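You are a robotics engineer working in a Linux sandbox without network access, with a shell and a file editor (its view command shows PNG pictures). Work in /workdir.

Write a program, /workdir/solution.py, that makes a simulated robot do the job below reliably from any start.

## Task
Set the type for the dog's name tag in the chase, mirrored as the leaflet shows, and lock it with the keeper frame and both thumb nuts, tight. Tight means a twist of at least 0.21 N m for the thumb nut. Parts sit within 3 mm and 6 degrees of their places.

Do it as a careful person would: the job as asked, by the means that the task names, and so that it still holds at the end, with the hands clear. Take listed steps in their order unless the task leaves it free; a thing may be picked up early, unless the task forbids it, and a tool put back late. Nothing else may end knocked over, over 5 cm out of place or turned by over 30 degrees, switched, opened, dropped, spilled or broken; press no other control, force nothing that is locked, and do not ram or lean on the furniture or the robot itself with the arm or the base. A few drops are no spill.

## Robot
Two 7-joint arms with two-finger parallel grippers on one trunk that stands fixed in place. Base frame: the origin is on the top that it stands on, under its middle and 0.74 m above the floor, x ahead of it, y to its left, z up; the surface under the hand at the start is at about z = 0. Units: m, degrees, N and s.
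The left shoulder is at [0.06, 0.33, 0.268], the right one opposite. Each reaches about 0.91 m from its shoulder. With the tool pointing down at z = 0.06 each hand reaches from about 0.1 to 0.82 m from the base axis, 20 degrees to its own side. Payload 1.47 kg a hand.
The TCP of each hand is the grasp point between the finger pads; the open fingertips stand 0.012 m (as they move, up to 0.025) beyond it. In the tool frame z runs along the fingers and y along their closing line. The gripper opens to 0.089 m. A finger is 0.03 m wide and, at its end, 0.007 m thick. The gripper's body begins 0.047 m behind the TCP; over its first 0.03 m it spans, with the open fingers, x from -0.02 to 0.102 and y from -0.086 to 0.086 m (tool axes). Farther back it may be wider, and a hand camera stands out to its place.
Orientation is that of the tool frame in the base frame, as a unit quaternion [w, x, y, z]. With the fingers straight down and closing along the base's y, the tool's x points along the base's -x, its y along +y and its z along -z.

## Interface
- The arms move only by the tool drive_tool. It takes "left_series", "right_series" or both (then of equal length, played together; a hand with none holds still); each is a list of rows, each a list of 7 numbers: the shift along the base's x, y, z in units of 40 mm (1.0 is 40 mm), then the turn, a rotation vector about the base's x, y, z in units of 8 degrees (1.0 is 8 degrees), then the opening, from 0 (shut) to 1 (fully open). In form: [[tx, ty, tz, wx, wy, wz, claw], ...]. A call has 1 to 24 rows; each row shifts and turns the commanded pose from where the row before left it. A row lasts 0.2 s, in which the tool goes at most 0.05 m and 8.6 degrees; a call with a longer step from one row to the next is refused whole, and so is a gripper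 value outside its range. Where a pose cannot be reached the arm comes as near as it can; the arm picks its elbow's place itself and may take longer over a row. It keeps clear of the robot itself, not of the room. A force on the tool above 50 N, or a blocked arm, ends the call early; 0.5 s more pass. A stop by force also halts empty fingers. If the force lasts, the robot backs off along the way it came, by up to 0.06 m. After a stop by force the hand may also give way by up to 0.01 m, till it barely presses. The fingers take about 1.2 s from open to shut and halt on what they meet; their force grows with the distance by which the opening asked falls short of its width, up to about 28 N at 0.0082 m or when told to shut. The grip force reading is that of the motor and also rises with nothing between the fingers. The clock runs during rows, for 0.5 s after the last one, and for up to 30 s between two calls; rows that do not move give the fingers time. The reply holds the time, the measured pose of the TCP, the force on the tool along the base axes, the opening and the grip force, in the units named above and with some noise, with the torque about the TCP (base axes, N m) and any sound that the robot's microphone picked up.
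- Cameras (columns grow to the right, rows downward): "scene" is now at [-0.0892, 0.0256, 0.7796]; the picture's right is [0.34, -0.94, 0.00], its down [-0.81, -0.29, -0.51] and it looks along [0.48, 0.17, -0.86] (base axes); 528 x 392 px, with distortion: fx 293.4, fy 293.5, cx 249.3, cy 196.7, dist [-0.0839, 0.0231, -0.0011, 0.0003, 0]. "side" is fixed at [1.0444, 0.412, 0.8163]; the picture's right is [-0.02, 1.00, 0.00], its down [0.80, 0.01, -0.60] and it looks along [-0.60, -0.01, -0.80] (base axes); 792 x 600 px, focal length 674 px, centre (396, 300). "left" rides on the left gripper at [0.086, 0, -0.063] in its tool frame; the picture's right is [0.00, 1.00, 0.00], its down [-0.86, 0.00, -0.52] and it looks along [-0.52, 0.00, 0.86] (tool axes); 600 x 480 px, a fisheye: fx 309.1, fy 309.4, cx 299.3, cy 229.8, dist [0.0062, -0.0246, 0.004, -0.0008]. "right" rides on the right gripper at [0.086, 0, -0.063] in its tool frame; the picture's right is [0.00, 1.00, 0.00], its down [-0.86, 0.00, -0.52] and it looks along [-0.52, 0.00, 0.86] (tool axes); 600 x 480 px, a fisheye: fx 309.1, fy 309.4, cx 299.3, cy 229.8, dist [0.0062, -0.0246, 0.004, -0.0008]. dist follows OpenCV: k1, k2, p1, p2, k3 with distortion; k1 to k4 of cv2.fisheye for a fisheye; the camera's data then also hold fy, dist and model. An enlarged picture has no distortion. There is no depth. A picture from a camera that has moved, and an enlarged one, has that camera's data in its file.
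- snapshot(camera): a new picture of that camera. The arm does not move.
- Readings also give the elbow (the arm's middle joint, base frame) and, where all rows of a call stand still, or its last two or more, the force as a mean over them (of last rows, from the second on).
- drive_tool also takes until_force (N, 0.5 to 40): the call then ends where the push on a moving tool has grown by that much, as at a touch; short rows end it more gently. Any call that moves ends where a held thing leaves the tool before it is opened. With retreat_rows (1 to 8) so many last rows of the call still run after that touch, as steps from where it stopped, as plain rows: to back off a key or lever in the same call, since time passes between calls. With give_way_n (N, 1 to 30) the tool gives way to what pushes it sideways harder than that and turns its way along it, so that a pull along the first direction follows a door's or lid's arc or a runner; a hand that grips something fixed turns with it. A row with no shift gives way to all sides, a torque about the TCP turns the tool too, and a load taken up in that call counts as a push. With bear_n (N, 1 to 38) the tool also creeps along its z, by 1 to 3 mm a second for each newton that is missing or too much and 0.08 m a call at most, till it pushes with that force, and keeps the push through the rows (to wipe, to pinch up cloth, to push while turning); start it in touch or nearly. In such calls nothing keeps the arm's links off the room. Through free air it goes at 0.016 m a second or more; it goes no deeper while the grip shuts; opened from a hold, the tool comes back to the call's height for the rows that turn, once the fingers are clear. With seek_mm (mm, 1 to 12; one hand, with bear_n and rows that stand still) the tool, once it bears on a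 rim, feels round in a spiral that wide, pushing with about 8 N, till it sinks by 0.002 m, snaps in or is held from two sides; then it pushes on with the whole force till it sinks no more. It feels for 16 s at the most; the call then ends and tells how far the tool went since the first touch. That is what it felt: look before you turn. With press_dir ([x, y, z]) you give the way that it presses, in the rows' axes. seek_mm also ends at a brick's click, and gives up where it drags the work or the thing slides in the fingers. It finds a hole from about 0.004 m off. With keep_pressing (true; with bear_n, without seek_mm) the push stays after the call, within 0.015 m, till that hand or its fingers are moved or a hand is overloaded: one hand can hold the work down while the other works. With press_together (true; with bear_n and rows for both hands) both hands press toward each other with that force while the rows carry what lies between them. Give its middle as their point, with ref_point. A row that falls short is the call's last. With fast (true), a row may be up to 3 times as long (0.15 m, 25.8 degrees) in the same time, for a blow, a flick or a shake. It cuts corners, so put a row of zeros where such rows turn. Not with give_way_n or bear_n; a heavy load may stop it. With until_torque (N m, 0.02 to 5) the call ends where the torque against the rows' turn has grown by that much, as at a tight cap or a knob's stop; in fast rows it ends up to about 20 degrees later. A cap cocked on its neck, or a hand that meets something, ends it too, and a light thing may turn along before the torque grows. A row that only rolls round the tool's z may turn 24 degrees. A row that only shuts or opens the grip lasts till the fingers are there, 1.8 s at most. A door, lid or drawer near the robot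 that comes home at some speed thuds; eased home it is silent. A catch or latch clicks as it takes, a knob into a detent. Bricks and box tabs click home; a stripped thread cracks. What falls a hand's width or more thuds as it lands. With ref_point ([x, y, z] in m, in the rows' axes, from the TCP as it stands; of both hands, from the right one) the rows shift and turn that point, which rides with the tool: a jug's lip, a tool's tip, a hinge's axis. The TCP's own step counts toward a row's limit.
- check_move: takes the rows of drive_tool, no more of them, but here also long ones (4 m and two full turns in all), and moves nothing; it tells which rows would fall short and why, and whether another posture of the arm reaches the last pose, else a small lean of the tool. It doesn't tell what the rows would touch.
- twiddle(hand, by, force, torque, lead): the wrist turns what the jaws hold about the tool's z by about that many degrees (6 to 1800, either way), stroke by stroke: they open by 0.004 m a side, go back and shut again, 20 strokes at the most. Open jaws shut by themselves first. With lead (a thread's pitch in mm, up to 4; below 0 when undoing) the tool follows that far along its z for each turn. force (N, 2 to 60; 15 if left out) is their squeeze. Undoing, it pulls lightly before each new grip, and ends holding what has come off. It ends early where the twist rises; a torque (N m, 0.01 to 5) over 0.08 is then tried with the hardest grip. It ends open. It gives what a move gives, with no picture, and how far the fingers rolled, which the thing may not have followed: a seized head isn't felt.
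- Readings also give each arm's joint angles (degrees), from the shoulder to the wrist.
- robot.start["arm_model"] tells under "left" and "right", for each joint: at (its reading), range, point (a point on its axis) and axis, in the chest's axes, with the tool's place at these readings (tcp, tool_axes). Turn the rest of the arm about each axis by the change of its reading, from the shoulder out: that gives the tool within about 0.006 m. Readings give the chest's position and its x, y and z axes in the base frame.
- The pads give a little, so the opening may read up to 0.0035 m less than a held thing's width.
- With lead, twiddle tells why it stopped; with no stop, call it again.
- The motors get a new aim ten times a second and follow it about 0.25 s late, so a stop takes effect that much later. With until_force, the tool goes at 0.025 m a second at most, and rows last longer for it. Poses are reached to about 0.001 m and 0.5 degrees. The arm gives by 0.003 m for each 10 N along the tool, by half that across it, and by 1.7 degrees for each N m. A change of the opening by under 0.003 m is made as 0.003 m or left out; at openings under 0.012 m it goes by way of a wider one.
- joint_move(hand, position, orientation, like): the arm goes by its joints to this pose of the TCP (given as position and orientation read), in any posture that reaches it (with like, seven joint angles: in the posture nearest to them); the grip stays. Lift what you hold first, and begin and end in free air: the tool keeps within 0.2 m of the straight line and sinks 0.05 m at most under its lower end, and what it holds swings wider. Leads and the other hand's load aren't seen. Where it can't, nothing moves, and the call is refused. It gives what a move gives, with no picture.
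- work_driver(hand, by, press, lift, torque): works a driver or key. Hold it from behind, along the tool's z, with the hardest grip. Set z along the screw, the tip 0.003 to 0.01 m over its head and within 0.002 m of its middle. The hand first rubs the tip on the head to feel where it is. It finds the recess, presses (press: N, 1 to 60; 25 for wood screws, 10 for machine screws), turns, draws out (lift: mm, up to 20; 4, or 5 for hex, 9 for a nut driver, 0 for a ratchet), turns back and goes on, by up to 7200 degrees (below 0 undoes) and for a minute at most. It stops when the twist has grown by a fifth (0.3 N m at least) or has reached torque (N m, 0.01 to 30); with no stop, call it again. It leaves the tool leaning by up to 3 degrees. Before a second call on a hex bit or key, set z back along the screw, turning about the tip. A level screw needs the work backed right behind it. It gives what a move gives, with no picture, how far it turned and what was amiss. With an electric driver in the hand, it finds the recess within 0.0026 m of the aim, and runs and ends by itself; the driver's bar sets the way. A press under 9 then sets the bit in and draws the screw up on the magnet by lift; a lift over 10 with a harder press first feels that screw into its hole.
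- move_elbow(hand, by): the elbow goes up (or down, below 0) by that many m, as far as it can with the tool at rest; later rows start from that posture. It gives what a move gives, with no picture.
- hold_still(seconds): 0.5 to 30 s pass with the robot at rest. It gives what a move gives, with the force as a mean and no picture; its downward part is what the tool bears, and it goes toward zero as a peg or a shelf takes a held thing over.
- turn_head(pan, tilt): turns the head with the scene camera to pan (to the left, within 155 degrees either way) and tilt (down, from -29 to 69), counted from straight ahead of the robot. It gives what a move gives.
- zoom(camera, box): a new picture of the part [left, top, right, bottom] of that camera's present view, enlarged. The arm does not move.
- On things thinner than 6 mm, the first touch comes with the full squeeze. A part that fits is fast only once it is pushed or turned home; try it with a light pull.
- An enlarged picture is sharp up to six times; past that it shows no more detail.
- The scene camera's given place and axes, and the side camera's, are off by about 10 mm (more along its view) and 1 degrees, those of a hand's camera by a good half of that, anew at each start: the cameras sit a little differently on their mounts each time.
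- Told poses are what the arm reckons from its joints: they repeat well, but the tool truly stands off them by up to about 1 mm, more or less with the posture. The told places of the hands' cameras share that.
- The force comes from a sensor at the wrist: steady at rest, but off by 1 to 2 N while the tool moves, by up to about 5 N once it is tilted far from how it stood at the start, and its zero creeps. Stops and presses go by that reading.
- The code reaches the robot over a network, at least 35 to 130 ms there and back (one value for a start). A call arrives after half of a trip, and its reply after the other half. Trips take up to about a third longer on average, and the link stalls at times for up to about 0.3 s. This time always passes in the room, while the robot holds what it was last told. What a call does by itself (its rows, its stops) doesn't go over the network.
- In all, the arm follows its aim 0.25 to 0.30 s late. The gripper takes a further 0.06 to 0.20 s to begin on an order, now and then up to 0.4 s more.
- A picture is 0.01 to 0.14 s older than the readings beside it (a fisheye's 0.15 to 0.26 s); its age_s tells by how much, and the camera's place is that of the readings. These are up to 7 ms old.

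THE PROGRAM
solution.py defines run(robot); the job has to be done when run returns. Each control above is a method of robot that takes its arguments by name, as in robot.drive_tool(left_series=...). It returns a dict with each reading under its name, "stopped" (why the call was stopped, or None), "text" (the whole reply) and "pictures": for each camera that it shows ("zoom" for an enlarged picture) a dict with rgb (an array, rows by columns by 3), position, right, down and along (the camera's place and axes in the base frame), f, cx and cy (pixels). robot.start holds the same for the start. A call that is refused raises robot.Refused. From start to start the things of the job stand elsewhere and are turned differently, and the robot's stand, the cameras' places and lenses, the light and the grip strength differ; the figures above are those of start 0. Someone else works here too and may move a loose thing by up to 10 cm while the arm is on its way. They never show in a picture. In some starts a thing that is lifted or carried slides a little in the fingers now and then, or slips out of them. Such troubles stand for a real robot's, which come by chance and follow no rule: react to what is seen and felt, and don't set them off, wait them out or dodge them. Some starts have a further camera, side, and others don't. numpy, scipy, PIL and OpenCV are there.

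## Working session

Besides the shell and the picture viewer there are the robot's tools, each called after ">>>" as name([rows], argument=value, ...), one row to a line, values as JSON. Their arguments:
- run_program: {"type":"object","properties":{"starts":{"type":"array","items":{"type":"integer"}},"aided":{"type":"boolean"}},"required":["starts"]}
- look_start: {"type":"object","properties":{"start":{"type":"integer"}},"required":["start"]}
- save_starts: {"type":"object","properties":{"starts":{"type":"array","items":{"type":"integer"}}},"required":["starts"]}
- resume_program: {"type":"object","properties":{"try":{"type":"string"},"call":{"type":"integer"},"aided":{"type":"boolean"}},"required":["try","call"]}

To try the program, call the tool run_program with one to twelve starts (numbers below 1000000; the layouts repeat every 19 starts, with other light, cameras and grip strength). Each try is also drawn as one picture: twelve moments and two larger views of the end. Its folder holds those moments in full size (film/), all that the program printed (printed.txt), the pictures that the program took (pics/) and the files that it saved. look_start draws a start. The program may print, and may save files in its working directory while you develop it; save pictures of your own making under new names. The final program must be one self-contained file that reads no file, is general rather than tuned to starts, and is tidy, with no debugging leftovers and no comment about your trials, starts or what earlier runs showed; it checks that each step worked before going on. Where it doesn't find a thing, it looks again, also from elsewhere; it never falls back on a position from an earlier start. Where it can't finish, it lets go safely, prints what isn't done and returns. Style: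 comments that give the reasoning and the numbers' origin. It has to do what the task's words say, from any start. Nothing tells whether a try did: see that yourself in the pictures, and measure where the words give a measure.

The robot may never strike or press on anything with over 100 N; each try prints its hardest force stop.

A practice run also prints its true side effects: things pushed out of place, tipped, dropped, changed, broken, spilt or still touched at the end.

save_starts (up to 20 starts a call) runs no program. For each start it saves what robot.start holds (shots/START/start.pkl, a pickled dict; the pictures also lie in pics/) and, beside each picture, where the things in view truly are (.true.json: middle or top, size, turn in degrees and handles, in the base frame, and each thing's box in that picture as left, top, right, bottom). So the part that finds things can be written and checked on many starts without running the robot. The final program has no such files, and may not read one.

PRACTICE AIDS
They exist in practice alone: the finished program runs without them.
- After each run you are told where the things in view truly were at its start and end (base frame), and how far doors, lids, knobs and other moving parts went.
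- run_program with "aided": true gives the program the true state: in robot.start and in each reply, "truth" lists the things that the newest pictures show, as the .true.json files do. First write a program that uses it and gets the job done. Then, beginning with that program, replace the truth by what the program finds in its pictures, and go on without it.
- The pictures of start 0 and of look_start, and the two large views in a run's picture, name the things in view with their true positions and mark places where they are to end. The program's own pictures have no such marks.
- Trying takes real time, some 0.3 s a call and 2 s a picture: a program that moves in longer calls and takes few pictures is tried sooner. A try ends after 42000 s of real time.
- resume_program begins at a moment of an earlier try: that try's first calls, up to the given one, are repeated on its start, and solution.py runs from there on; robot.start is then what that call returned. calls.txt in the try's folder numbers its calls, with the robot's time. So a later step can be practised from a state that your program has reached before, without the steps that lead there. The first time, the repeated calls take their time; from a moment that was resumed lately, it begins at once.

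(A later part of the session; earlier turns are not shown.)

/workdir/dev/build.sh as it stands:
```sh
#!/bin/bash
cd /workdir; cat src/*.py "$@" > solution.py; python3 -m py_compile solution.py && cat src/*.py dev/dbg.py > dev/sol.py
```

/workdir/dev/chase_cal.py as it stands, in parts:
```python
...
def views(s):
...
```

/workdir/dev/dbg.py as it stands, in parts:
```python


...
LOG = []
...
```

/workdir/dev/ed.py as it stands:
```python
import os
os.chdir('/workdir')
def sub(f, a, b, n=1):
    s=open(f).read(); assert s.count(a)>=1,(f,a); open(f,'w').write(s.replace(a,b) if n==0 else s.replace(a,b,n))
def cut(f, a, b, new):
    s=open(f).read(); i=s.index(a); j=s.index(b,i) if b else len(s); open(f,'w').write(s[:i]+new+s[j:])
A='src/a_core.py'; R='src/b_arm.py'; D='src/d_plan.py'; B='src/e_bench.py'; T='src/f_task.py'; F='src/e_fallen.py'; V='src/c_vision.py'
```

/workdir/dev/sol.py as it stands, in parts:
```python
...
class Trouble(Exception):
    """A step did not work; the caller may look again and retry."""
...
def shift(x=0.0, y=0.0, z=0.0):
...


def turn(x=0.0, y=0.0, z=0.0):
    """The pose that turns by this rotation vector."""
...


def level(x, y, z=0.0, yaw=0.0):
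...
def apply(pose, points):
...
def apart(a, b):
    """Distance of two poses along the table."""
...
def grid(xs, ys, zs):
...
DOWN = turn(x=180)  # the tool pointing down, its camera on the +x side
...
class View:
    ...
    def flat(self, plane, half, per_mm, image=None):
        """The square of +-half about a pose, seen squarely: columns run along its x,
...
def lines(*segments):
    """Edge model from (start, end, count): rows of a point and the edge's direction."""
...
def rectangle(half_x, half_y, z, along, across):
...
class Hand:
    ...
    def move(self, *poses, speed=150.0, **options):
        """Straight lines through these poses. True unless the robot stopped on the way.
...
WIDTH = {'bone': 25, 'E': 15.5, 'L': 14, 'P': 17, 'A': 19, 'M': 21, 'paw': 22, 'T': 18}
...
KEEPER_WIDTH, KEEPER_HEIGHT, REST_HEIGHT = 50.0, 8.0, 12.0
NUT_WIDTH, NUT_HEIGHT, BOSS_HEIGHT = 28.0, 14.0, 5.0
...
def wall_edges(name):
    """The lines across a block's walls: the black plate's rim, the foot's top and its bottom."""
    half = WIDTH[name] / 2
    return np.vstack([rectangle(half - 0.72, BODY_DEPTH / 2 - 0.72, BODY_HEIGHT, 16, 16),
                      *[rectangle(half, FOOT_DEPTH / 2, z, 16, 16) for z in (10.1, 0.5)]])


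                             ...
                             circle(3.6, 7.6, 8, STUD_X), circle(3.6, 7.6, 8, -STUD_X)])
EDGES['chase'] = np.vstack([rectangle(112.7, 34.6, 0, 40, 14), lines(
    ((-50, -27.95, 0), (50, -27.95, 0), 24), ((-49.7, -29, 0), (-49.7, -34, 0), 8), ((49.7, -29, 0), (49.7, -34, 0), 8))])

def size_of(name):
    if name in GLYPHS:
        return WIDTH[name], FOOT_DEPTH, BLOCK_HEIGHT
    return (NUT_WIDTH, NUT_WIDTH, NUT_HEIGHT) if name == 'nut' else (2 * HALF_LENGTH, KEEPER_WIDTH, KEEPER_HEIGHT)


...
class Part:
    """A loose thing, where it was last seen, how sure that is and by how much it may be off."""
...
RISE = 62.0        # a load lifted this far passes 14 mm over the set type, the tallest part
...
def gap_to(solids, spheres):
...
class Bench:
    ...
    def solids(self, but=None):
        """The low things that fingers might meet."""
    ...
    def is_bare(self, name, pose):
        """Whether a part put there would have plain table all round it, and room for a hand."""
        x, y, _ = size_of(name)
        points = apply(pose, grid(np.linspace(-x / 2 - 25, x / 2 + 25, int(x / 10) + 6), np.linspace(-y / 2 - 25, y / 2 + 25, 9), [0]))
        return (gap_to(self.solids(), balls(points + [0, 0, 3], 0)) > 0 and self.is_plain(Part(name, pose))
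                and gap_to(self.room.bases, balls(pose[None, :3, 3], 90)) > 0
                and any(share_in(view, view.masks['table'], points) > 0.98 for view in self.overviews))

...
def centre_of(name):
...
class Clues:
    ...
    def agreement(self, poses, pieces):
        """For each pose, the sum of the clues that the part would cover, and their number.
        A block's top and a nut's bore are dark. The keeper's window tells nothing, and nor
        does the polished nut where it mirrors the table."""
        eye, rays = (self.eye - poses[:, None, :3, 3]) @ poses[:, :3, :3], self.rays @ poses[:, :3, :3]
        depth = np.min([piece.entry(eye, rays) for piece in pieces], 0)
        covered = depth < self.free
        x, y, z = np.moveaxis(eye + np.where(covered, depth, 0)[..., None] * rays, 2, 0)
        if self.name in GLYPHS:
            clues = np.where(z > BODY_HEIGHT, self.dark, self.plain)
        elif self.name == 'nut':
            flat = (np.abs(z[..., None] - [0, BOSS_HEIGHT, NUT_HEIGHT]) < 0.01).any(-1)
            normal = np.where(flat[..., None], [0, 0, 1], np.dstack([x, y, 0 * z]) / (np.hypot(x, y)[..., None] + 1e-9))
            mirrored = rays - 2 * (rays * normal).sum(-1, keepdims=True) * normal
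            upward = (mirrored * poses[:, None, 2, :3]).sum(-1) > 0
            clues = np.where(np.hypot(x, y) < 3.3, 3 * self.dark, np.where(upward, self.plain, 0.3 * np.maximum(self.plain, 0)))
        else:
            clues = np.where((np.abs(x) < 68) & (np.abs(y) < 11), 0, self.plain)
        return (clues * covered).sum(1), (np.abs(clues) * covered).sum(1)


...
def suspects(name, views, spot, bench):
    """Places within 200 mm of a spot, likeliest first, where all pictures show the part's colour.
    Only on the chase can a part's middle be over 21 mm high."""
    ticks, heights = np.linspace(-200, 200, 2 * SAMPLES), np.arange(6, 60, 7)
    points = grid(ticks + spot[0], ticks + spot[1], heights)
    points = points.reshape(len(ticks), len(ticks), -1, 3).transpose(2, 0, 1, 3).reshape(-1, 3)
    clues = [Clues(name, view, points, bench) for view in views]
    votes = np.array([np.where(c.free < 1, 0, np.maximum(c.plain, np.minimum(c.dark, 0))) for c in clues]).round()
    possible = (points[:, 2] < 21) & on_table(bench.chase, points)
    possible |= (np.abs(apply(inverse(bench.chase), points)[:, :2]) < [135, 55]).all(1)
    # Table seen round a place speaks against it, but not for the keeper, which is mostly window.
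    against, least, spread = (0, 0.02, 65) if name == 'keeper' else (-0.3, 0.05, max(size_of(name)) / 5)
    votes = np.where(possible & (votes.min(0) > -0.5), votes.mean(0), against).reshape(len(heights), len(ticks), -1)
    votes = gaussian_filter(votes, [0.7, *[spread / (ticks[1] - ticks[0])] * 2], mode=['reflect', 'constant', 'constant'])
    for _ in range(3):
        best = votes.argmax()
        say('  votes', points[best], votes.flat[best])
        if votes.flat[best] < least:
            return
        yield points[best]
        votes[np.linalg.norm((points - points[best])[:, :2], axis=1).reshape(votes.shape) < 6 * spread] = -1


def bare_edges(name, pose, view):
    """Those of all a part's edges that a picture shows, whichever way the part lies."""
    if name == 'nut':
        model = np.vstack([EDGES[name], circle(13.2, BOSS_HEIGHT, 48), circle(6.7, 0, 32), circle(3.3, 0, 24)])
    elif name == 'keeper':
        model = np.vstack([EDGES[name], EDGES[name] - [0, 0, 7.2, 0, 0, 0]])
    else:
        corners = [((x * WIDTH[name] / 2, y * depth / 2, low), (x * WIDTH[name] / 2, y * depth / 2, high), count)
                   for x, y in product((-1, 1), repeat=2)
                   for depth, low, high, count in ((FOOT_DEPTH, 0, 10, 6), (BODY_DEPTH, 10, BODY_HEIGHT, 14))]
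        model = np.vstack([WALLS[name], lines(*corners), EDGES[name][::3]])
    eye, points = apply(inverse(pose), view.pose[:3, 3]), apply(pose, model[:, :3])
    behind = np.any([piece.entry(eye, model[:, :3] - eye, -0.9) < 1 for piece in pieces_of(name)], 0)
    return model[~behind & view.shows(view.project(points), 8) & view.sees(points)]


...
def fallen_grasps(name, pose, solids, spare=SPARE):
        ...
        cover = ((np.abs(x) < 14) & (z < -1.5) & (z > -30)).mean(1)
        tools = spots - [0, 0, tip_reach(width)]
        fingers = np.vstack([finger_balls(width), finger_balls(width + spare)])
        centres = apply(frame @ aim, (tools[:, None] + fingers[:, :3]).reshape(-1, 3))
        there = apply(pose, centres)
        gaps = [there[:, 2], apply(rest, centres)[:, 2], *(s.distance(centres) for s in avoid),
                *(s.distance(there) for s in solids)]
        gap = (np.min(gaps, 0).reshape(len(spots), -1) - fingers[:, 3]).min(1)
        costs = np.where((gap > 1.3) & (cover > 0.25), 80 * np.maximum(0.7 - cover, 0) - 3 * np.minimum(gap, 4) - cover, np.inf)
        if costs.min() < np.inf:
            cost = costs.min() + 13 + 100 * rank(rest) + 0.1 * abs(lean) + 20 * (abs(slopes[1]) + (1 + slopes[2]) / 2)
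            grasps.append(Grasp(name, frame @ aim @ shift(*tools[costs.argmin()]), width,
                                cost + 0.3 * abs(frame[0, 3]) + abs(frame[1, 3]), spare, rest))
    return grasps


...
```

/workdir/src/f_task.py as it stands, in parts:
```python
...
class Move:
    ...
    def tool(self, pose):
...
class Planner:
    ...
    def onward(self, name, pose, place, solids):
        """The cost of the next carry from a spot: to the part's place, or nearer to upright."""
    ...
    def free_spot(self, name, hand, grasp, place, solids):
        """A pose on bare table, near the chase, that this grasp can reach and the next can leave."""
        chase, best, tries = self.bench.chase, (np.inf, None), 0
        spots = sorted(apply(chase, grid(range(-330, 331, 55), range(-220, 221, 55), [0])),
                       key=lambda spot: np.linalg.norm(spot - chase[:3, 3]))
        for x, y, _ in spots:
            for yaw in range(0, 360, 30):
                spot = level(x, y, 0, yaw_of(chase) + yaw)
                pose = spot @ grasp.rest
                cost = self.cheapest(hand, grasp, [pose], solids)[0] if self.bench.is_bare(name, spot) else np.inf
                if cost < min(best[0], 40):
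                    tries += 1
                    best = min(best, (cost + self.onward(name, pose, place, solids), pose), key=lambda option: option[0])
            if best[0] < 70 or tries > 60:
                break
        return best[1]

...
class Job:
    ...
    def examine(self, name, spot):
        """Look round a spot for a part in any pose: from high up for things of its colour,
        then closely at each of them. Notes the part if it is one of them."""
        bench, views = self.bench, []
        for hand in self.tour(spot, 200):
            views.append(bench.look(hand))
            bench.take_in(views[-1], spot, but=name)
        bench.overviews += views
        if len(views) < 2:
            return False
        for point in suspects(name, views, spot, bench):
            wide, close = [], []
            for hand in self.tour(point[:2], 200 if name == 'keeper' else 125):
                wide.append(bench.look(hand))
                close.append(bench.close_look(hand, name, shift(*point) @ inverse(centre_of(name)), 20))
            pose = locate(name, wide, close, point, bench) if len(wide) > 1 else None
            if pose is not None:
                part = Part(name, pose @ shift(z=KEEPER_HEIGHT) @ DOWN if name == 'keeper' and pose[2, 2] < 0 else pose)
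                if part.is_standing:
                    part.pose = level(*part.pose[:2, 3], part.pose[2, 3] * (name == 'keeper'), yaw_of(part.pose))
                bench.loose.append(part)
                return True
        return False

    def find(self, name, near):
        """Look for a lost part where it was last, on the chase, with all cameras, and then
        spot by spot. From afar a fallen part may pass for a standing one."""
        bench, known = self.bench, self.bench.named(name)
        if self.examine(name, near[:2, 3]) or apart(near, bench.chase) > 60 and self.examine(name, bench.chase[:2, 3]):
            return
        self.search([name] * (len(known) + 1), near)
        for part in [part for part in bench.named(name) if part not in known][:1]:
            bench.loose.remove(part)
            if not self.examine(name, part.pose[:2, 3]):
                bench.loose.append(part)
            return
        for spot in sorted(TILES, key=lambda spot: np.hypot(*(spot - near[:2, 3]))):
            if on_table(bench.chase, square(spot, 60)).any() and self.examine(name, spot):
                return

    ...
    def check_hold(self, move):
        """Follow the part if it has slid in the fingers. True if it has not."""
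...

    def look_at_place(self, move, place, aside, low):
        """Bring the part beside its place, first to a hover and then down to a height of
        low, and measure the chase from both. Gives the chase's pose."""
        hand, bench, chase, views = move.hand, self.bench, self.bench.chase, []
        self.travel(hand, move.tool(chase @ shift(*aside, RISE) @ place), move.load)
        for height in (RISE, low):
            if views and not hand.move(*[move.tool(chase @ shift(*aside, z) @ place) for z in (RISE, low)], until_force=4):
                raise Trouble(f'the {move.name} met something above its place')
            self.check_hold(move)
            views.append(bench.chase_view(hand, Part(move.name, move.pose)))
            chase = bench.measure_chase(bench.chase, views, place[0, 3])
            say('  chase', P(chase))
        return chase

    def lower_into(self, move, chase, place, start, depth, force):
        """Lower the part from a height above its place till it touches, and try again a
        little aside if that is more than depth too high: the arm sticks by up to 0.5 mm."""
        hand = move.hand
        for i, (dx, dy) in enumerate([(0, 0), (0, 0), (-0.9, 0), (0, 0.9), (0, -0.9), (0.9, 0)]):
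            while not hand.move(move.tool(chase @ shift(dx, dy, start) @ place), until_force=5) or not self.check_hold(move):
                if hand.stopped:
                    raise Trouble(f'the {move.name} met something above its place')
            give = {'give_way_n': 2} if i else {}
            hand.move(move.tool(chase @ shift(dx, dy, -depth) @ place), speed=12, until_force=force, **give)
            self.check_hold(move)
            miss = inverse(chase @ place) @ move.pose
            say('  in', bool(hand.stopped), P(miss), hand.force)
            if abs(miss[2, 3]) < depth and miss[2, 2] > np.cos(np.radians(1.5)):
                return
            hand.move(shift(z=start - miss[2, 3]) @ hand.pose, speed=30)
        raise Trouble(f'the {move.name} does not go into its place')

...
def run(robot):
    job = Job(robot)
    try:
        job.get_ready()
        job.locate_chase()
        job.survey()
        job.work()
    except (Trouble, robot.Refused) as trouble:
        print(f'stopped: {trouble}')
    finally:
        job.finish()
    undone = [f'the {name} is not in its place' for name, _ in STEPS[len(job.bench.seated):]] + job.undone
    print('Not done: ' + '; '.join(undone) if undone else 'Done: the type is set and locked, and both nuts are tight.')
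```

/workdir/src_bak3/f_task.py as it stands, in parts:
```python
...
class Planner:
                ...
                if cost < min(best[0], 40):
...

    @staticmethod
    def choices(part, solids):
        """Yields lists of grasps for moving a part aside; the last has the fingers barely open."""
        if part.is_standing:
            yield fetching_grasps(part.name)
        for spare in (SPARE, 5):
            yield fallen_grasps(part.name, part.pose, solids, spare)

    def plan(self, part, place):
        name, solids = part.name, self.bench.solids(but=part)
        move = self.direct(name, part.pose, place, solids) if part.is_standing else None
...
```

```bash
cd /workdir/dev && python3 - <<'E'
from ed import *
cut(V,"EDGES['chase'] = ","\n\ndef size_of","""EDGES['chase'] = np.vstack([rectangle(112.7, 34.6, 0, 40, 14),  # its top, and the red stripe on it
                            lines(((-50, -27.95, 0), (50, -27.95, 0), 24),
                                  *[((x, -29, 0), (x, -34, 0), 8) for x in (-49.7, 49.7)])])
""")
cut(B,"        x, y, _ = size_of(name)\n        points = apply(pose, grid(np.linspace(-x / 2 - 25","        return (gap_to(self.solids()","""        x, y, _ = np.array(size_of(name)) / 2 + 25
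        points = apply(pose, grid(np.linspace(-x, x, int(x / 5) + 1), np.linspace(-y, y, 9), [0]))
""")
cut(F,"            normal = np.where(flat","        else:\n            clues = np.where((np.abs(x) < 68)","""            radius = np.hypot(x, y) + 1e-9
            normal = np.where(flat[..., None], [0, 0, 1], np.dstack([x / radius, y / radius, 0 * z]))
            mirrored = rays - 2 * (rays * normal).sum(-1, keepdims=True) * normal
            upward = (mirrored * poses[:, None, 2, :3]).sum(-1) > 0
            steel = np.where(upward, self.plain, 0.3 * np.maximum(self.plain, 0))
            clues = np.where(radius < 3.3, 3 * self.dark, steel)
""")
sub(F,"""    votes = gaussian_filter(votes, [0.7, *[spread / (ticks[1] - ticks[0])] * 2], mode=['reflect', 'constant', 'constant'])
""","""    blur = spread / (ticks[1] - ticks[0])
    votes = gaussian_filter(votes, [0.7, blur, blur], mode=['reflect', 'constant', 'constant'])
""")
cut(F,"    if name == 'keeper':\n        return [(shift(x, 0, KEEPER_HEIGHT / 2)","    half = WIDTH[name] / 2\n    return [(shift(z=(FOOT","""    if name == 'keeper':
        whole = [(shift(x, 0, KEEPER_HEIGHT / 2), KEEPER_WIDTH, (12, 4), []) for x in (0, -40, 40, -75, 75)]
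        rails = [(shift(x, y, KEEPER_HEIGHT / 2), 13.2, (12, 4), []) for x in (0, -40, 40) for y in (-18.4, 18.4)]
        return whole + rails
    if name == 'nut':
        middle = (BOSS_HEIGHT + NUT_HEIGHT) / 2
        rim = [(level(0, 0, middle, yaw), NUT_WIDTH, (4, 4.5), []) for yaw in range(0, 180, 30)]
        return rim + [(centre_of(name) @ turn(x=90), NUT_HEIGHT, (5, 5), [])]
""")
sub(F,"""        costs = np.where((gap > 1.3) & (cover > 0.25), 80 * np.maximum(0.7 - cover, 0) - 3 * np.minimum(gap, 4) - cover, np.inf)
""","""        costs = 80 * np.maximum(0.7 - cover, 0) - 3 * np.minimum(gap, 4) - cover
        costs[(gap <= 1.3) | (cover <= 0.25)] = np.inf
""")
sub(T,"""                    best = min(best, (cost + self.onward(name, pose, place, solids), pose), key=lambda option: option[0])
""","""                    cost += self.onward(name, pose, place, solids)
                    best = min(best, (cost, pose), key=lambda option: option[0])
""")
sub(T,"""                part = Part(name, pose @ shift(z=KEEPER_HEIGHT) @ DOWN if name == 'keeper' and pose[2, 2] < 0 else pose)
""","""                if name == 'keeper' and pose[2, 2] < 0:  # it is alike on both faces
                    pose = pose @ shift(z=KEEPER_HEIGHT) @ DOWN
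                part = Part(name, pose)
""")
sub(T,"""        if self.examine(name, near[:2, 3]) or apart(near, bench.chase) > 60 and self.examine(name, bench.chase[:2, 3]):
            return
""","""        likely = [near, bench.chase] if apart(near, bench.chase) > 60 else [near]
        if any(self.examine(name, pose[:2, 3]) for pose in likely):
            return
""")
cut(T,"    def look_at_place(","        hand, bench, chase, views = move.hand","""    @staticmethod
    def bring(move, *poses):
        \"\"\"Take the held part through some poses in free air.\"\"\"
        if not move.hand.move(*[move.tool(pose) for pose in poses], until_force=4):
            raise Trouble(f'the {move.name} did not get over its place: {move.hand.stopped}')

    def look_at_place(self, move, place, aside, low):
        \"\"\"Bring the part beside its place, first to a hover and then down to a height of
        low, and measure the chase from both. Gives the chase's pose.\"\"\"
""")
cut(T,"            if views and not hand.move(*[move.tool(chase","            self.check_hold(move)\n            views.append","""            if views:
                self.bring(move, *[chase @ shift(*aside, z) @ place for z in (RISE, height)])
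""")
cut(T,"            while not hand.move(move.tool(chase @ shift(dx, dy, start)","            give = {","""            over = chase @ shift(dx, dy, start) @ place
            for _ in range(4):
                self.bring(move, over)
                if self.check_hold(move):
                    break
""")
sub(T,"""    print('Not done: ' + '; '.join(undone) if undone else 'Done: the type is set and locked, and both nuts are tight.')""",
"""    if undone:
        print('Not done: ' + '; '.join(undone))
    else:
        print('Done: the type is set and locked, and both nuts are tight.')""")
E
cd ..; grep -n -A32 "def bring" src/f_task.py; grep -n '.\{119,\}' src/*.py | grep -v "say("
```

```text
434:    def bring(move, *poses):
435-        """Take the held part through some poses in free air."""
436-        if not move.hand.move(*[move.tool(pose) for pose in poses], until_force=4):
437-            raise Trouble(f'the {move.name} did not get over its place: {move.hand.stopped}')
438-
439-    def look_at_place(self, move, place, aside, low):
440-        """Bring the part beside its place, first to a hover and then down to a height of
441-        low, and measure the chase from both. Gives the chase's pose."""
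442-        hand, bench, chase, views = move.hand, self.bench, self.bench.chase, []
443-        self.travel(hand, move.tool(chase @ shift(*aside, RISE) @ place), move.load)
444-        for height in (RISE, low):
445-            if views:
446-                self.bring(move, *[chase @ shift(*aside, z) @ place for z in (RISE, height)])
447-            self.check_hold(move)
448-            views.append(bench.chase_view(hand, Part(move.name, move.pose)))
449-            chase = bench.measure_chase(bench.chase, views, place[0, 3])
450-            say('  chase', P(chase))
451-        return chase
452-
453-    def lower_into(self, move, chase, place, start, depth, force):
454-        """Lower the part from a height above its place till it touches, and try again a
455-        little aside if that is more than depth too high: the arm sticks by up to 0.5 mm."""
456-        hand = move.hand
457-        for i, (dx, dy) in enumerate([(0, 0), (0, 0), (-0.9, 0), (0, 0.9), (0, -0.9), (0.9, 0)]):
458-            over = chase @ shift(dx, dy, start) @ place
459-            for _ in range(4):
460-                self.bring(move, over)
461-                if self.check_hold(move):
462-                    break
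463-            give = {'give_way_n': 2} if i else {}
464-            hand.move(move.tool(chase @ shift(dx, dy, -depth) @ place), speed=12, until_force=force, **give)
465-            self.check_hold(move)
466-            miss = inverse(chase @ place) @ move.pose
```

```bash
cd /workdir; sed -i 's/for pose in poses\], until_force=4)/for pose in poses], until_force=5)/' src/f_task.py; dev/build.sh dev/dbg.py dev/r5.py; cat dev/cfg.json
```

```text
{}
```

>>> run_program(starts=[68,69,70,71,72,73,74,75,76,77,78,79])

```text
start 68: the program ran to its end; ended at 733 s after 548 calls; force stops 0; side effects: none; picture: runs/047_start68/film.png
truly, at the start (base frame, m): paw block middle [0.23, 0.081, 0.018], turned -102.0 degrees; letter m block middle [0.204, -0.036, 0.018], turned -130.0 degrees; letter a block middle [0.173, 0.14, 0.018], turned -110.0 degrees; letter p block middle [0.339, -0.043, 0.018], turned -152.0 degrees; letter l block middle [0.111, 0.028, 0.018], turned 174.0 degrees; letter e block middle [0.115, -0.11, 0.018], turned 55.0 degrees; bone block middle [0.258, -0.023, 0.018], turned -66.0 degrees; keeper frame middle [0.608, -0.329, 0.016], turned -42.0 degrees; thumb nut middle [0.555, -0.439, 0.007], turned 5.0 degrees; thumb nut middle [0.398, -0.158, 0.007], turned -80.0 degrees; leaflet middle [0.508, 0.028, 0.133], turned -40.0 degrees; frame rest middle [0.608, -0.329, 0.006], turned -42.0 degrees; letter t block middle [0.17, 0.081, 0.018], turned -43.0 degrees; leather name tag middle [0.249, 0.235, 0.002], turned -39.0 degrees
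truly, at the end (base frame, m): paw block middle [0.359, -0.244, 0.03], turned -45.0 degrees; letter m block middle [0.343, -0.227, 0.03], turned -45.0 degrees; letter a block middle [0.329, -0.213, 0.03], turned -45.0 degrees; letter p block middle [0.316, -0.2, 0.03], turned -45.0 degrees; letter l block middle [0.306, -0.189, 0.03], turned -45.0 degrees; letter e block middle [0.295, -0.179, 0.03], turned -45.0 degrees; bone block middle [0.281, -0.164, 0.03], turned -45.0 degrees; keeper frame middle [0.32, -0.204, 0.026], turned 135.0 degrees; thumb nut middle [0.39, -0.274, 0.037], turned -53.0 degrees; thumb nut middle [0.249, -0.133, 0.037], turned -161.0 degrees
nut: stopped in row 6 (right hand): the held thing left the tool; the commanded pose is now the measured one
DONE 10 []
real 959

start 69: the program ran to its end; ended at 731 s after 563 calls; force stops 0; side effects: none; picture: runs/047_start69/film.png
truly, at the start (base frame, m): paw block middle [0.314, -0.083, 0.018], turned 128.0 degrees; letter m block middle [0.395, -0.112, 0.018], turned 49.0 degrees; letter a block middle [0.235, -0.069, 0.018], turned 151.0 degrees; letter p block middle [0.253, -0.235, 0.018], turned -115.0 degrees; letter l block middle [0.274, 0.029, 0.018], turned -98.0 degrees; letter e block middle [0.131, -0.032, 0.018], turned -149.0 degrees; bone block middle [0.202, -0.183, 0.018], turned -129.0 degrees; keeper frame middle [0.647, -0.355, 0.016], turned -12.0 degrees; thumb nut middle [0.448, -0.226, 0.007], turned 42.0 degrees; thumb nut middle [0.45, -0.355, 0.007], turned -32.0 degrees; leaflet middle [0.575, 0.01, 0.133], turned -48.0 degrees; frame rest middle [0.647, -0.355, 0.006], turned -12.0 degrees; letter t block middle [0.17, 0.081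, 0.018], turned -43.0 degrees; leather name tag middle [0.249, 0.235, 0.002], turned -39.0 degrees
truly, at the end (base frame, m): paw block middle [0.359, -0.243, 0.03], turned -46.0 degrees; letter m block middle [0.343, -0.227, 0.03], turned -45.0 degrees; letter a block middle [0.329, -0.213, 0.03], turned -45.0 degrees; letter p block middle [0.316, -0.2, 0.03], turned -45.0 degrees; letter l block middle [0.306, -0.189, 0.03], turned -45.0 degrees; letter e block middle [0.295, -0.179, 0.03], turned -45.0 degrees; bone block middle [0.281, -0.164, 0.03], turned 135.0 degrees; keeper frame middle [0.32, -0.203, 0.026], turned -45.0 degrees; thumb nut middle [0.249, -0.133, 0.037], turned -148.0 degrees; thumb nut middle [0.39, -0.274, 0.037], turned -48.0 degrees
bone: the bone is not seen clearly where it was
M: stopped in row 5 (left hand): the held thing left the tool; the commanded pose is now the measured one
DONE 10 []
real 893

start 70: the program ran to its end; ended at 645 s after 498 calls; force stops 0; side effects: none; picture: runs/047_start70/film.png
truly, at the start (base frame, m): paw block middle [0.376, -0.14, 0.018], turned -155.0 degrees; letter m block middle [0.13, 0.129, 0.018], turned 21.0 degrees; letter a block middle [0.313, 0.087, 0.018], turned -161.0 degrees; letter p block middle [0.301, -0.08, 0.018], turned -89.0 degrees; letter l block middle [0.19, 0.124, 0.018], turned 94.0 degrees; letter e block middle [0.338, -0.053, 0.018], turned 172.0 degrees; bone block middle [0.195, -0.016, 0.018], turned 71.0 degrees; keeper frame middle [0.65, -0.287, 0.016], turned -39.0 degrees; thumb nut middle [0.487, -0.144, 0.007], turned -55.0 degrees; thumb nut middle [0.598, -0.479, 0.007], turned -156.0 degrees; leaflet middle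 [0.572, 0.046, 0.133], turned -48.0 degrees; letter t block middle [0.17, 0.081, 0.018], turned -43.0 degrees; leather name tag middle [0.249, 0.235, 0.002], turned -39.0 degrees
truly, at the end (base frame, m): paw block middle [0.359, -0.243, 0.03], turned -45.0 degrees; letter m block middle [0.344, -0.227, 0.03], turned -45.0 degrees; letter a block middle [0.329, -0.213, 0.03], turned -45.0 degrees; letter p block middle [0.316, -0.2, 0.03], turned -45.0 degrees; letter l block middle [0.306, -0.189, 0.03], turned -45.0 degrees; letter e block middle [0.295, -0.179, 0.03], turned -45.0 degrees; bone block middle [0.281, -0.164, 0.03], turned 135.0 degrees; keeper frame middle [0.32, -0.203, 0.026], turned 135.0 degrees; thumb nut middle [0.249, -0.133, 0.037], turned -106.0 degrees; thumb nut middle [0.39, -0.274, 0.037], turned 147.0 degrees
DONE 10 []
real 812

start 71: the program ran to its end; ended at 859 s after 642 calls; force stops 0; side effects: none; picture: runs/047_start71/film.png
truly, at the start (base frame, m): paw block middle [0.629, 0.009, 0.018], turned 146.0 degrees; letter m block middle [0.287, -0.213, 0.018], turned -44.0 degrees; letter a block middle [0.341, -0.154, 0.018], turned 176.0 degrees; letter p block middle [0.459, 0.01, 0.018], turned -25.0 degrees; letter l block middle [0.522, -0.119, 0.018], turned -11.0 degrees; letter e block middle [0.413, -0.081, 0.018], turned -167.0 degrees; bone block middle [0.494, 0.133, 0.018], turned 3.0 degrees; keeper frame middle [0.82, 0.032, 0.016], turned 6.0 degrees; thumb nut middle [0.545, 0.021, 0.007], turned -156.0 degrees; thumb nut middle [0.892, -0.189, 0.007], turned 109.0 degrees; letter t block middle [0.313, 0.027, 0.018], turned 2.0 degrees; leather name tag middle [0.26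, 0.192, 0.002], turned 6.0 degrees
truly, at the end (base frame, m): paw block middle [0.676, -0.069, 0.03], turned 0.0 degrees; letter m block middle [0.653, -0.068, 0.03], turned 0.0 degrees; letter a block middle [0.633, -0.068, 0.03], turned 0.0 degrees; letter p block middle [0.615, -0.068, 0.03], turned 0.0 degrees; letter l block middle [0.6, -0.068, 0.03], turned 0.0 degrees; letter e block middle [0.585, -0.068, 0.03], turned 0.0 degrees; bone block middle [0.565, -0.068, 0.03], turned -180.0 degrees; keeper frame middle [0.621, -0.068, 0.026], turned 0.0 degrees; thumb nut middle [0.52, -0.068, 0.037], turned -163.0 degrees; thumb nut middle [0.72, -0.068, 0.037], turned 156.0 degrees
paw: stopped (right hand): the held thing left the tool; the commanded pose is now the measured one
keeper: stopped (left hand): the held thing left the tool; the commanded pose is now the measured one
keeper: the keeper is not seen clearly where it was
DONE 10 []
real 1066

start 72: the program ran to its end; ended at 3820 s after 2655 calls; force stops 0; side effects: none; picture: runs/047_start72/film.png
truly, at the start (base frame, m): paw block middle [0.108, -0.185, 0.018], turned -173.0 degrees; letter m block middle [0.219, -0.086, 0.018], turned 151.0 degrees; letter a block middle [0.115, 0.084, 0.018], turned 26.0 degrees; letter p block middle [0.204, -0.19, 0.018], turned -68.0 degrees; letter l block middle [0.256, 0.147, 0.018], turned -47.0 degrees; letter e block middle [0.024, -0.099, 0.018], turned 123.0 degrees; bone block middle [0.151, 0.154, 0.018], turned 22.0 degrees; keeper frame middle [0.53, -0.268, 0.016], turned -65.0 degrees; thumb nut middle [0.284, -0.303, 0.007], turned 44.0 degrees; thumb nut middle [0.748, -0.27, 0.007], turned 113.0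 degrees; leaflet middle [0.578, 0.005, 0.133], turned -49.0 degrees; frame rest middle [0.53, -0.268, 0.006], turned -65.0 degrees; letter t block middle [0.17, 0.081, 0.018], turned -43.0 degrees; leather name tag middle [0.249, 0.235, 0.002], turned -39.0 degrees
truly, at the end (base frame, m): paw block middle [0.36, -0.243, 0.03], turned -45.0 degrees; letter m block middle [0.343, -0.227, 0.03], turned -44.0 degrees; letter a block middle [0.329, -0.213, 0.03], turned -44.0 degrees; letter p block middle [0.316, -0.2, 0.03], turned -44.0 degrees; letter l block middle [0.306, -0.189, 0.03], turned -44.0 degrees; letter e block middle [0.295, -0.179, 0.03], turned -45.0 degrees; bone block middle [0.281, -0.164, 0.03], turned 135.0 degrees; keeper frame middle [0.447, -0.199, 0.032], turned -152.0 degrees; thumb nut middle [0.284, -0.303, 0.007], turned 44.0 degrees; thumb nut middle [0.748, -0.27, 0.007], turned 113.0 degrees
bone: stopped in row 6 (right hand): the held thing left the tool; the commanded pose is now the measured one
L: stopped (right hand): the held thing left the tool; the commanded pose is now the measured one
L: the fingers met something on their way to the L
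A: stopped (left hand): the held thing left the tool; the commanded pose is now the measured one
paw: stopped in row 7 (left hand): the held thing left the tool; the commanded pose is now the measured one
keeper: stopped (right hand): the held thing left the tool; the commanded pose is now the measured one
DONE 6 []
real 4476

start 73: the program ran to its end; ended at 988 s after 713 calls; force stops 0; side effects: none; picture: runs/047_start73/film.png
truly, at the start (base frame, m): paw block middle [0.334, -0.08, 0.018], turned -127.0 degrees; letter m block middle [0.188, 0.018, 0.018], turned 21.0 degrees; letter a block middle [0.235, -0.062, 0.018], turned 70.0 degrees; letter p block middle [-0.028, 0.112, 0.018], turned -116.0 degrees; letter l block middle [0.296, -0.144, 0.018], turned 33.0 degrees; letter e block middle [0.005, -0.173, 0.018], turned 108.0 degrees; bone block middle [0.12, 0.03, 0.018], turned -150.0 degrees; keeper frame middle [0.561, -0.331, 0.016], turned -53.0 degrees; thumb nut middle [0.427, -0.139, 0.007], turned -132.0 degrees; thumb nut middle [0.404, -0.234, 0.007], turned -164.0 degrees; leaflet middle [0.492, 0.054, 0.133], turned -39.0 degrees; frame rest middle [0.561, -0.331, 0.006], turned -53.0 degrees; leather name tag middle [0.178, 0.235, 0.002], turned -39.0 degrees; letter t block middle [0.099, 0.081, 0.018], turned -43.0 degrees
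truly, at the end (base frame, m): paw block middle [0.288, -0.243, 0.03], turned -46.0 degrees; letter m block middle [0.273, -0.227, 0.03], turned -44.0 degrees; letter a block middle [0.259, -0.213, 0.03], turned -44.0 degrees; letter p block middle [0.246, -0.2, 0.03], turned -45.0 degrees; letter l block middle [0.235, -0.189, 0.03], turned -45.0 degrees; letter e block middle [0.224, -0.179, 0.03], turned -45.0 degrees; bone block middle [0.21, -0.164, 0.03], turned 135.0 degrees; keeper frame middle [0.249, -0.203, 0.026], turned 135.0 degrees; thumb nut middle [0.319, -0.274, 0.037], turned 30.0 degrees; thumb nut middle [0.179, -0.133, 0.037], turned 4.0 degrees
E: it found no way there; nothing moved
E: it found no way there; nothing moved
A: the A is not seen clearly where it was
A: stopped (left hand): the held thing left the tool; the commanded pose is now the measured one
DONE 10 []
real 1160

start 74: the program ran to its end; ended at 1270 s after 829 calls; force stops 0; side effects: none; picture: runs/047_start74/film.png
truly, at the start (base frame, m): paw block middle [0.222, -0.175, 0.018], turned 34.0 degrees; letter m block middle [0.395, -0.338, 0.018], turned -167.0 degrees; letter a block middle [0.129, -0.116, 0.018], turned -49.0 degrees; letter p block middle [0.285, -0.077, 0.018], turned 86.0 degrees; letter l block middle [0.182, -0.021, 0.018], turned 1.0 degrees; letter e block middle [0.148, 0.144, 0.018], turned 74.0 degrees; bone block middle [0.15, 0.025, 0.018], turned -91.0 degrees; keeper frame middle [0.609, -0.402, 0.016], turned -57.0 degrees; thumb nut middle [0.49, -0.288, 0.007], turned -134.0 degrees; thumb nut middle [0.28, -0.28, 0.007], turned 62.0 degrees; leaflet middle [0.524, 0.021, 0.133], turned -38.0 degrees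; frame rest middle [0.609, -0.402, 0.006], turned -57.0 degrees; letter t block middle [0.17, 0.081, 0.018], turned -43.0 degrees; leather name tag middle [0.249, 0.235, 0.002], turned -39.0 degrees
truly, at the end (base frame, m): paw block middle [0.36, -0.243, 0.03], turned -45.0 degrees; letter m block middle [0.343, -0.227, 0.03], turned -45.0 degrees; letter a block middle [0.329, -0.213, 0.03], turned -45.0 degrees; letter p block middle [0.316, -0.2, 0.03], turned -45.0 degrees; letter l block middle [0.305, -0.189, 0.03], turned -45.0 degrees; letter e block middle [0.295, -0.179, 0.03], turned -45.0 degrees; bone block middle [0.281, -0.164, 0.03], turned -45.0 degrees; keeper frame middle [0.32, -0.204, 0.026], turned 135.0 degrees; thumb nut middle [0.39, -0.274, 0.037], turned -153.0 degrees; thumb nut middle [0.249, -0.133, 0.037], turned 44.0 degrees
bone: the bone did not get over its place: stopped in row 4 (left hand): the force on the tool changed by as much as was asked; the commanded pose now lies on the row's line, as far along as the tool got
bone: stopped in row 5 (left hand): the held thing left the tool; the commanded pose is now the measured one
bone: stopped in row 6 (left hand): the held thing left the tool; the commanded pose is now the measured one
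L: stopped (right hand): the held thing left the tool; the commanded pose is now the measured one
L: stopped in row 6 (left hand): the held thing left the tool; the commanded pose is now the measured one
DONE 10 []
real 1499

start 75: the program ran to its end; ended at 677 s after 507 calls; force stops 0; side effects: none; picture: runs/047_start75/film.png
truly, at the start (base frame, m): paw block middle [0.386, -0.063, 0.018], turned 118.0 degrees; letter m block middle [0.314, -0.011, 0.018], turned 133.0 degrees; letter a block middle [0.204, -0.04, 0.018], turned 107.0 degrees; letter p block middle [0.096, 0.035, 0.018], turned 179.0 degrees; letter l block middle [0.271, -0.06, 0.018], turned 116.0 degrees; letter e block middle [0.328, -0.08, 0.018], turned -121.0 degrees; bone block middle [0.447, -0.199, 0.018], turned 167.0 degrees; keeper frame middle [0.632, -0.35, 0.016], turned -46.0 degrees; thumb nut middle [0.407, -0.437, 0.007], turned -51.0 degrees; thumb nut middle [0.489, -0.317, 0.007], turned -1.0 degrees; leaflet middle [0.533, 0.036, 0.133], turned -58.0 degrees; frame rest middle [0.632, -0.35, 0.006], turned -46.0 degrees; letter t block middle [0.17, 0.081, 0.018], turned -43.0 degrees
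truly, at the end (base frame, m): paw block middle [0.36, -0.243, 0.03], turned -45.0 degrees; letter m block middle [0.344, -0.227, 0.03], turned -45.0 degrees; letter a block middle [0.329, -0.213, 0.03], turned -45.0 degrees; letter p block middle [0.317, -0.2, 0.03], turned -45.0 degrees; letter l block middle [0.306, -0.189, 0.03], turned -45.0 degrees; letter e block middle [0.295, -0.179, 0.03], turned -45.0 degrees; bone block middle [0.281, -0.164, 0.03], turned -45.0 degrees; keeper frame middle [0.32, -0.203, 0.026], turned 135.0 degrees; thumb nut middle [0.39, -0.274, 0.037], turned -107.0 degrees; thumb nut middle [0.249, -0.133, 0.037], turned 168.0 degrees
DONE 10 []
real 843

start 76: the program ran to its end; ended at 946 s after 629 calls; force stops 0; side effects: none; picture: runs/047_start76/film.png
truly, at the start (base frame, m): paw block middle [0.753, 0.35, 0.018], turned 110.0 degrees; letter m block middle [0.779, 0.409, 0.018], turned 174.0 degrees; letter a block middle [0.565, 0.561, 0.018], turned 38.0 degrees; letter p block middle [0.698, 0.575, 0.018], turned 64.0 degrees; letter l block middle [0.384, 0.133, 0.018], turned 118.0 degrees; letter e block middle [0.527, 0.322, 0.018], turned -17.0 degrees; bone block middle [0.503, 0.364, 0.018], turned 32.0 degrees; keeper frame middle [0.227, -0.079, 0.016], turned -139.0 degrees; thumb nut middle [0.517, 0.222, 0.007], turned 59.0 degrees; thumb nut middle [0.099, 0.073, 0.007], turned 13.0 degrees; leaflet middle [0.575, 0.018, 0.133], turned -138.0 degrees; frame rest middle [0.227, -0.079, 0.006], turned -139.0 degrees; letter t block middle [0.646, 0.396, 0.018], turned -133.0 degrees
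truly, at the end (base frame, m): paw block middle [0.323, 0.206, 0.03], turned -135.0 degrees; letter m block middle [0.338, 0.222, 0.03], turned -135.0 degrees; letter a block middle [0.353, 0.237, 0.03], turned -135.0 degrees; letter p block middle [0.366, 0.249, 0.03], turned -135.0 degrees; letter l block middle [0.377, 0.26, 0.03], turned -135.0 degrees; letter e block middle [0.387, 0.271, 0.03], turned -135.0 degrees; bone block middle [0.401, 0.285, 0.03], turned -135.0 degrees; keeper frame middle [0.362, 0.245, 0.026], turned 45.0 degrees; thumb nut middle [0.432, 0.316, 0.037], turned 59.0 degrees; thumb nut middle [0.292, 0.176, 0.037], turned 170.0 degrees
A: stopped in row 7 (left hand): the held thing left the tool; the commanded pose is now the measured one
nut: it found no way there; nothing moved
DONE 10 []
real 1153

start 77: the program ran to its end; ended at 938 s after 651 calls; force stops 0; side effects: none; picture: runs/047_start77/film.png
truly, at the start (base frame, m): paw block middle [0.343, -0.068, 0.018], turned -165.0 degrees; letter m block middle [0.046, -0.074, 0.018], turned -105.0 degrees; letter a block middle [0.193, 0.033, 0.018], turned -21.0 degrees; letter p block middle [-0.071, 0.071, 0.018], turned 97.0 degrees; letter l block middle [0.102, -0.215, 0.018], turned -108.0 degrees; letter e block middle [-0.002, 0.091, 0.018], turned -114.0 degrees; bone block middle [0.158, -0.255, 0.018], turned 29.0 degrees; keeper frame middle [0.527, -0.349, 0.016], turned -37.0 degrees; thumb nut middle [0.317, -0.126, 0.007], turned -177.0 degrees; thumb nut middle [0.427, -0.187, 0.007], turned 126.0 degrees; leaflet middle [0.532, -0.02, 0.133], turned -43.0 degrees; frame rest middle [0.527, -0.349, 0.006], turned -37.0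 degrees; letter t block middle [0.099, 0.081, 0.018], turned -43.0 degrees
truly, at the end (base frame, m): paw block middle [0.289, -0.244, 0.03], turned -45.0 degrees; letter m block middle [0.272, -0.227, 0.03], turned -45.0 degrees; letter a block middle [0.258, -0.213, 0.03], turned -45.0 degrees; letter p block middle [0.246, -0.2, 0.03], turned -45.0 degrees; letter l block middle [0.235, -0.19, 0.03], turned -45.0 degrees; letter e block middle [0.224, -0.179, 0.03], turned -45.0 degrees; bone block middle [0.21, -0.164, 0.03], turned -45.0 degrees; keeper frame middle [0.249, -0.204, 0.026], turned 135.0 degrees; thumb nut middle [0.179, -0.133, 0.037], turned 173.0 degrees; thumb nut middle [0.319, -0.274, 0.037], turned 111.0 degrees
keeper: stopped (left hand): the held thing left the tool; the commanded pose is now the measured one
DONE 10 []
real 1166

start 78: the program ran to its end; ended at 717 s after 532 calls; force stops 0; side effects: none; picture: runs/047_start78/film.png
truly, at the start (base frame, m): paw block middle [0.608, 0.45, 0.018], turned 44.0 degrees; letter m block middle [0.469, 0.378, 0.018], turned 20.0 degrees; letter a block middle [0.522, 0.549, 0.018], turned 103.0 degrees; letter p block middle [0.365, 0.155, 0.018], turned 59.0 degrees; letter l block middle [0.603, 0.275, 0.018], turned -110.0 degrees; letter e block middle [0.268, 0.402, 0.018], turned -133.0 degrees; bone block middle [0.292, 0.079, 0.018], turned 5.0 degrees; keeper frame middle [0.15, -0.037, 0.016], turned -126.0 degrees; thumb nut middle [0.422, 0.198, 0.007], turned 115.0 degrees; thumb nut middle [0.167, 0.29, 0.007], turned 58.0 degrees; leaflet middle [0.589, -0.005, 0.133], turned -124.0 degrees
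truly, at the end (base frame, m): paw block middle [0.323, 0.206, 0.03], turned -135.0 degrees; letter m block middle [0.338, 0.222, 0.03], turned -135.0 degrees; letter a block middle [0.353, 0.237, 0.03], turned -135.0 degrees; letter p block middle [0.365, 0.249, 0.03], turned -135.0 degrees; letter l block middle [0.376, 0.26, 0.03], turned -135.0 degrees; letter e block middle [0.387, 0.271, 0.03], turned -135.0 degrees; bone block middle [0.401, 0.285, 0.03], turned 45.0 degrees; keeper frame middle [0.361, 0.246, 0.026], turned -135.0 degrees; thumb nut middle [0.432, 0.316, 0.037], turned 114.0 degrees; thumb nut middle [0.292, 0.176, 0.037], turned -65.0 degrees
DONE 10 []
real 920

start 79: the program ran to its end; ended at 899 s after 586 calls; force stops 0; side effects: none; picture: runs/047_start79/film.png
truly, at the start (base frame, m): paw block middle [0.453, 0.1, 0.018], turned -123.0 degrees; letter m block middle [0.511, 0.527, 0.018], turned 106.0 degrees; letter a block middle [0.346, 0.352, 0.018], turned -105.0 degrees; letter p block middle [0.434, 0.191, 0.018], turned 139.0 degrees; letter l block middle [0.74, 0.354, 0.018], turned 35.0 degrees; letter e block middle [0.486, 0.453, 0.018], turned 141.0 degrees; bone block middle [0.561, 0.325, 0.018], turned 9.0 degrees; keeper frame middle [0.286, 0.075, 0.016], turned -147.0 degrees; thumb nut middle [0.334, -0.09, 0.007], turned 101.0 degrees; thumb nut middle [0.074, -0.046, 0.007], turned -141.0 degrees; leaflet middle [0.629, 0.022, 0.133], turned -136.0 degrees; letter t block middle [0.646, 0.396, 0.018], turned -133.0 degrees; frame rest middle [0.286, 0.075, 0.006], turned -147.0 degrees
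truly, at the end (base frame, m): paw block middle [0.323, 0.207, 0.03], turned -135.0 degrees; letter m block middle [0.338, 0.223, 0.03], turned -135.0 degrees; letter a block middle [0.353, 0.237, 0.03], turned -135.0 degrees; letter p block middle [0.365, 0.25, 0.03], turned -135.0 degrees; letter l block middle [0.376, 0.26, 0.03], turned -135.0 degrees; letter e block middle [0.387, 0.271, 0.03], turned -135.0 degrees; bone block middle [0.401, 0.285, 0.03], turned -135.0 degrees; keeper frame middle [0.362, 0.246, 0.026], turned 45.0 degrees; thumb nut middle [0.432, 0.316, 0.037], turned 141.0 degrees; thumb nut middle [0.292, 0.176, 0.037], turned -50.0 degrees
nut: the nut is not seen clearly where it was
DONE 10 []
real 1111
```

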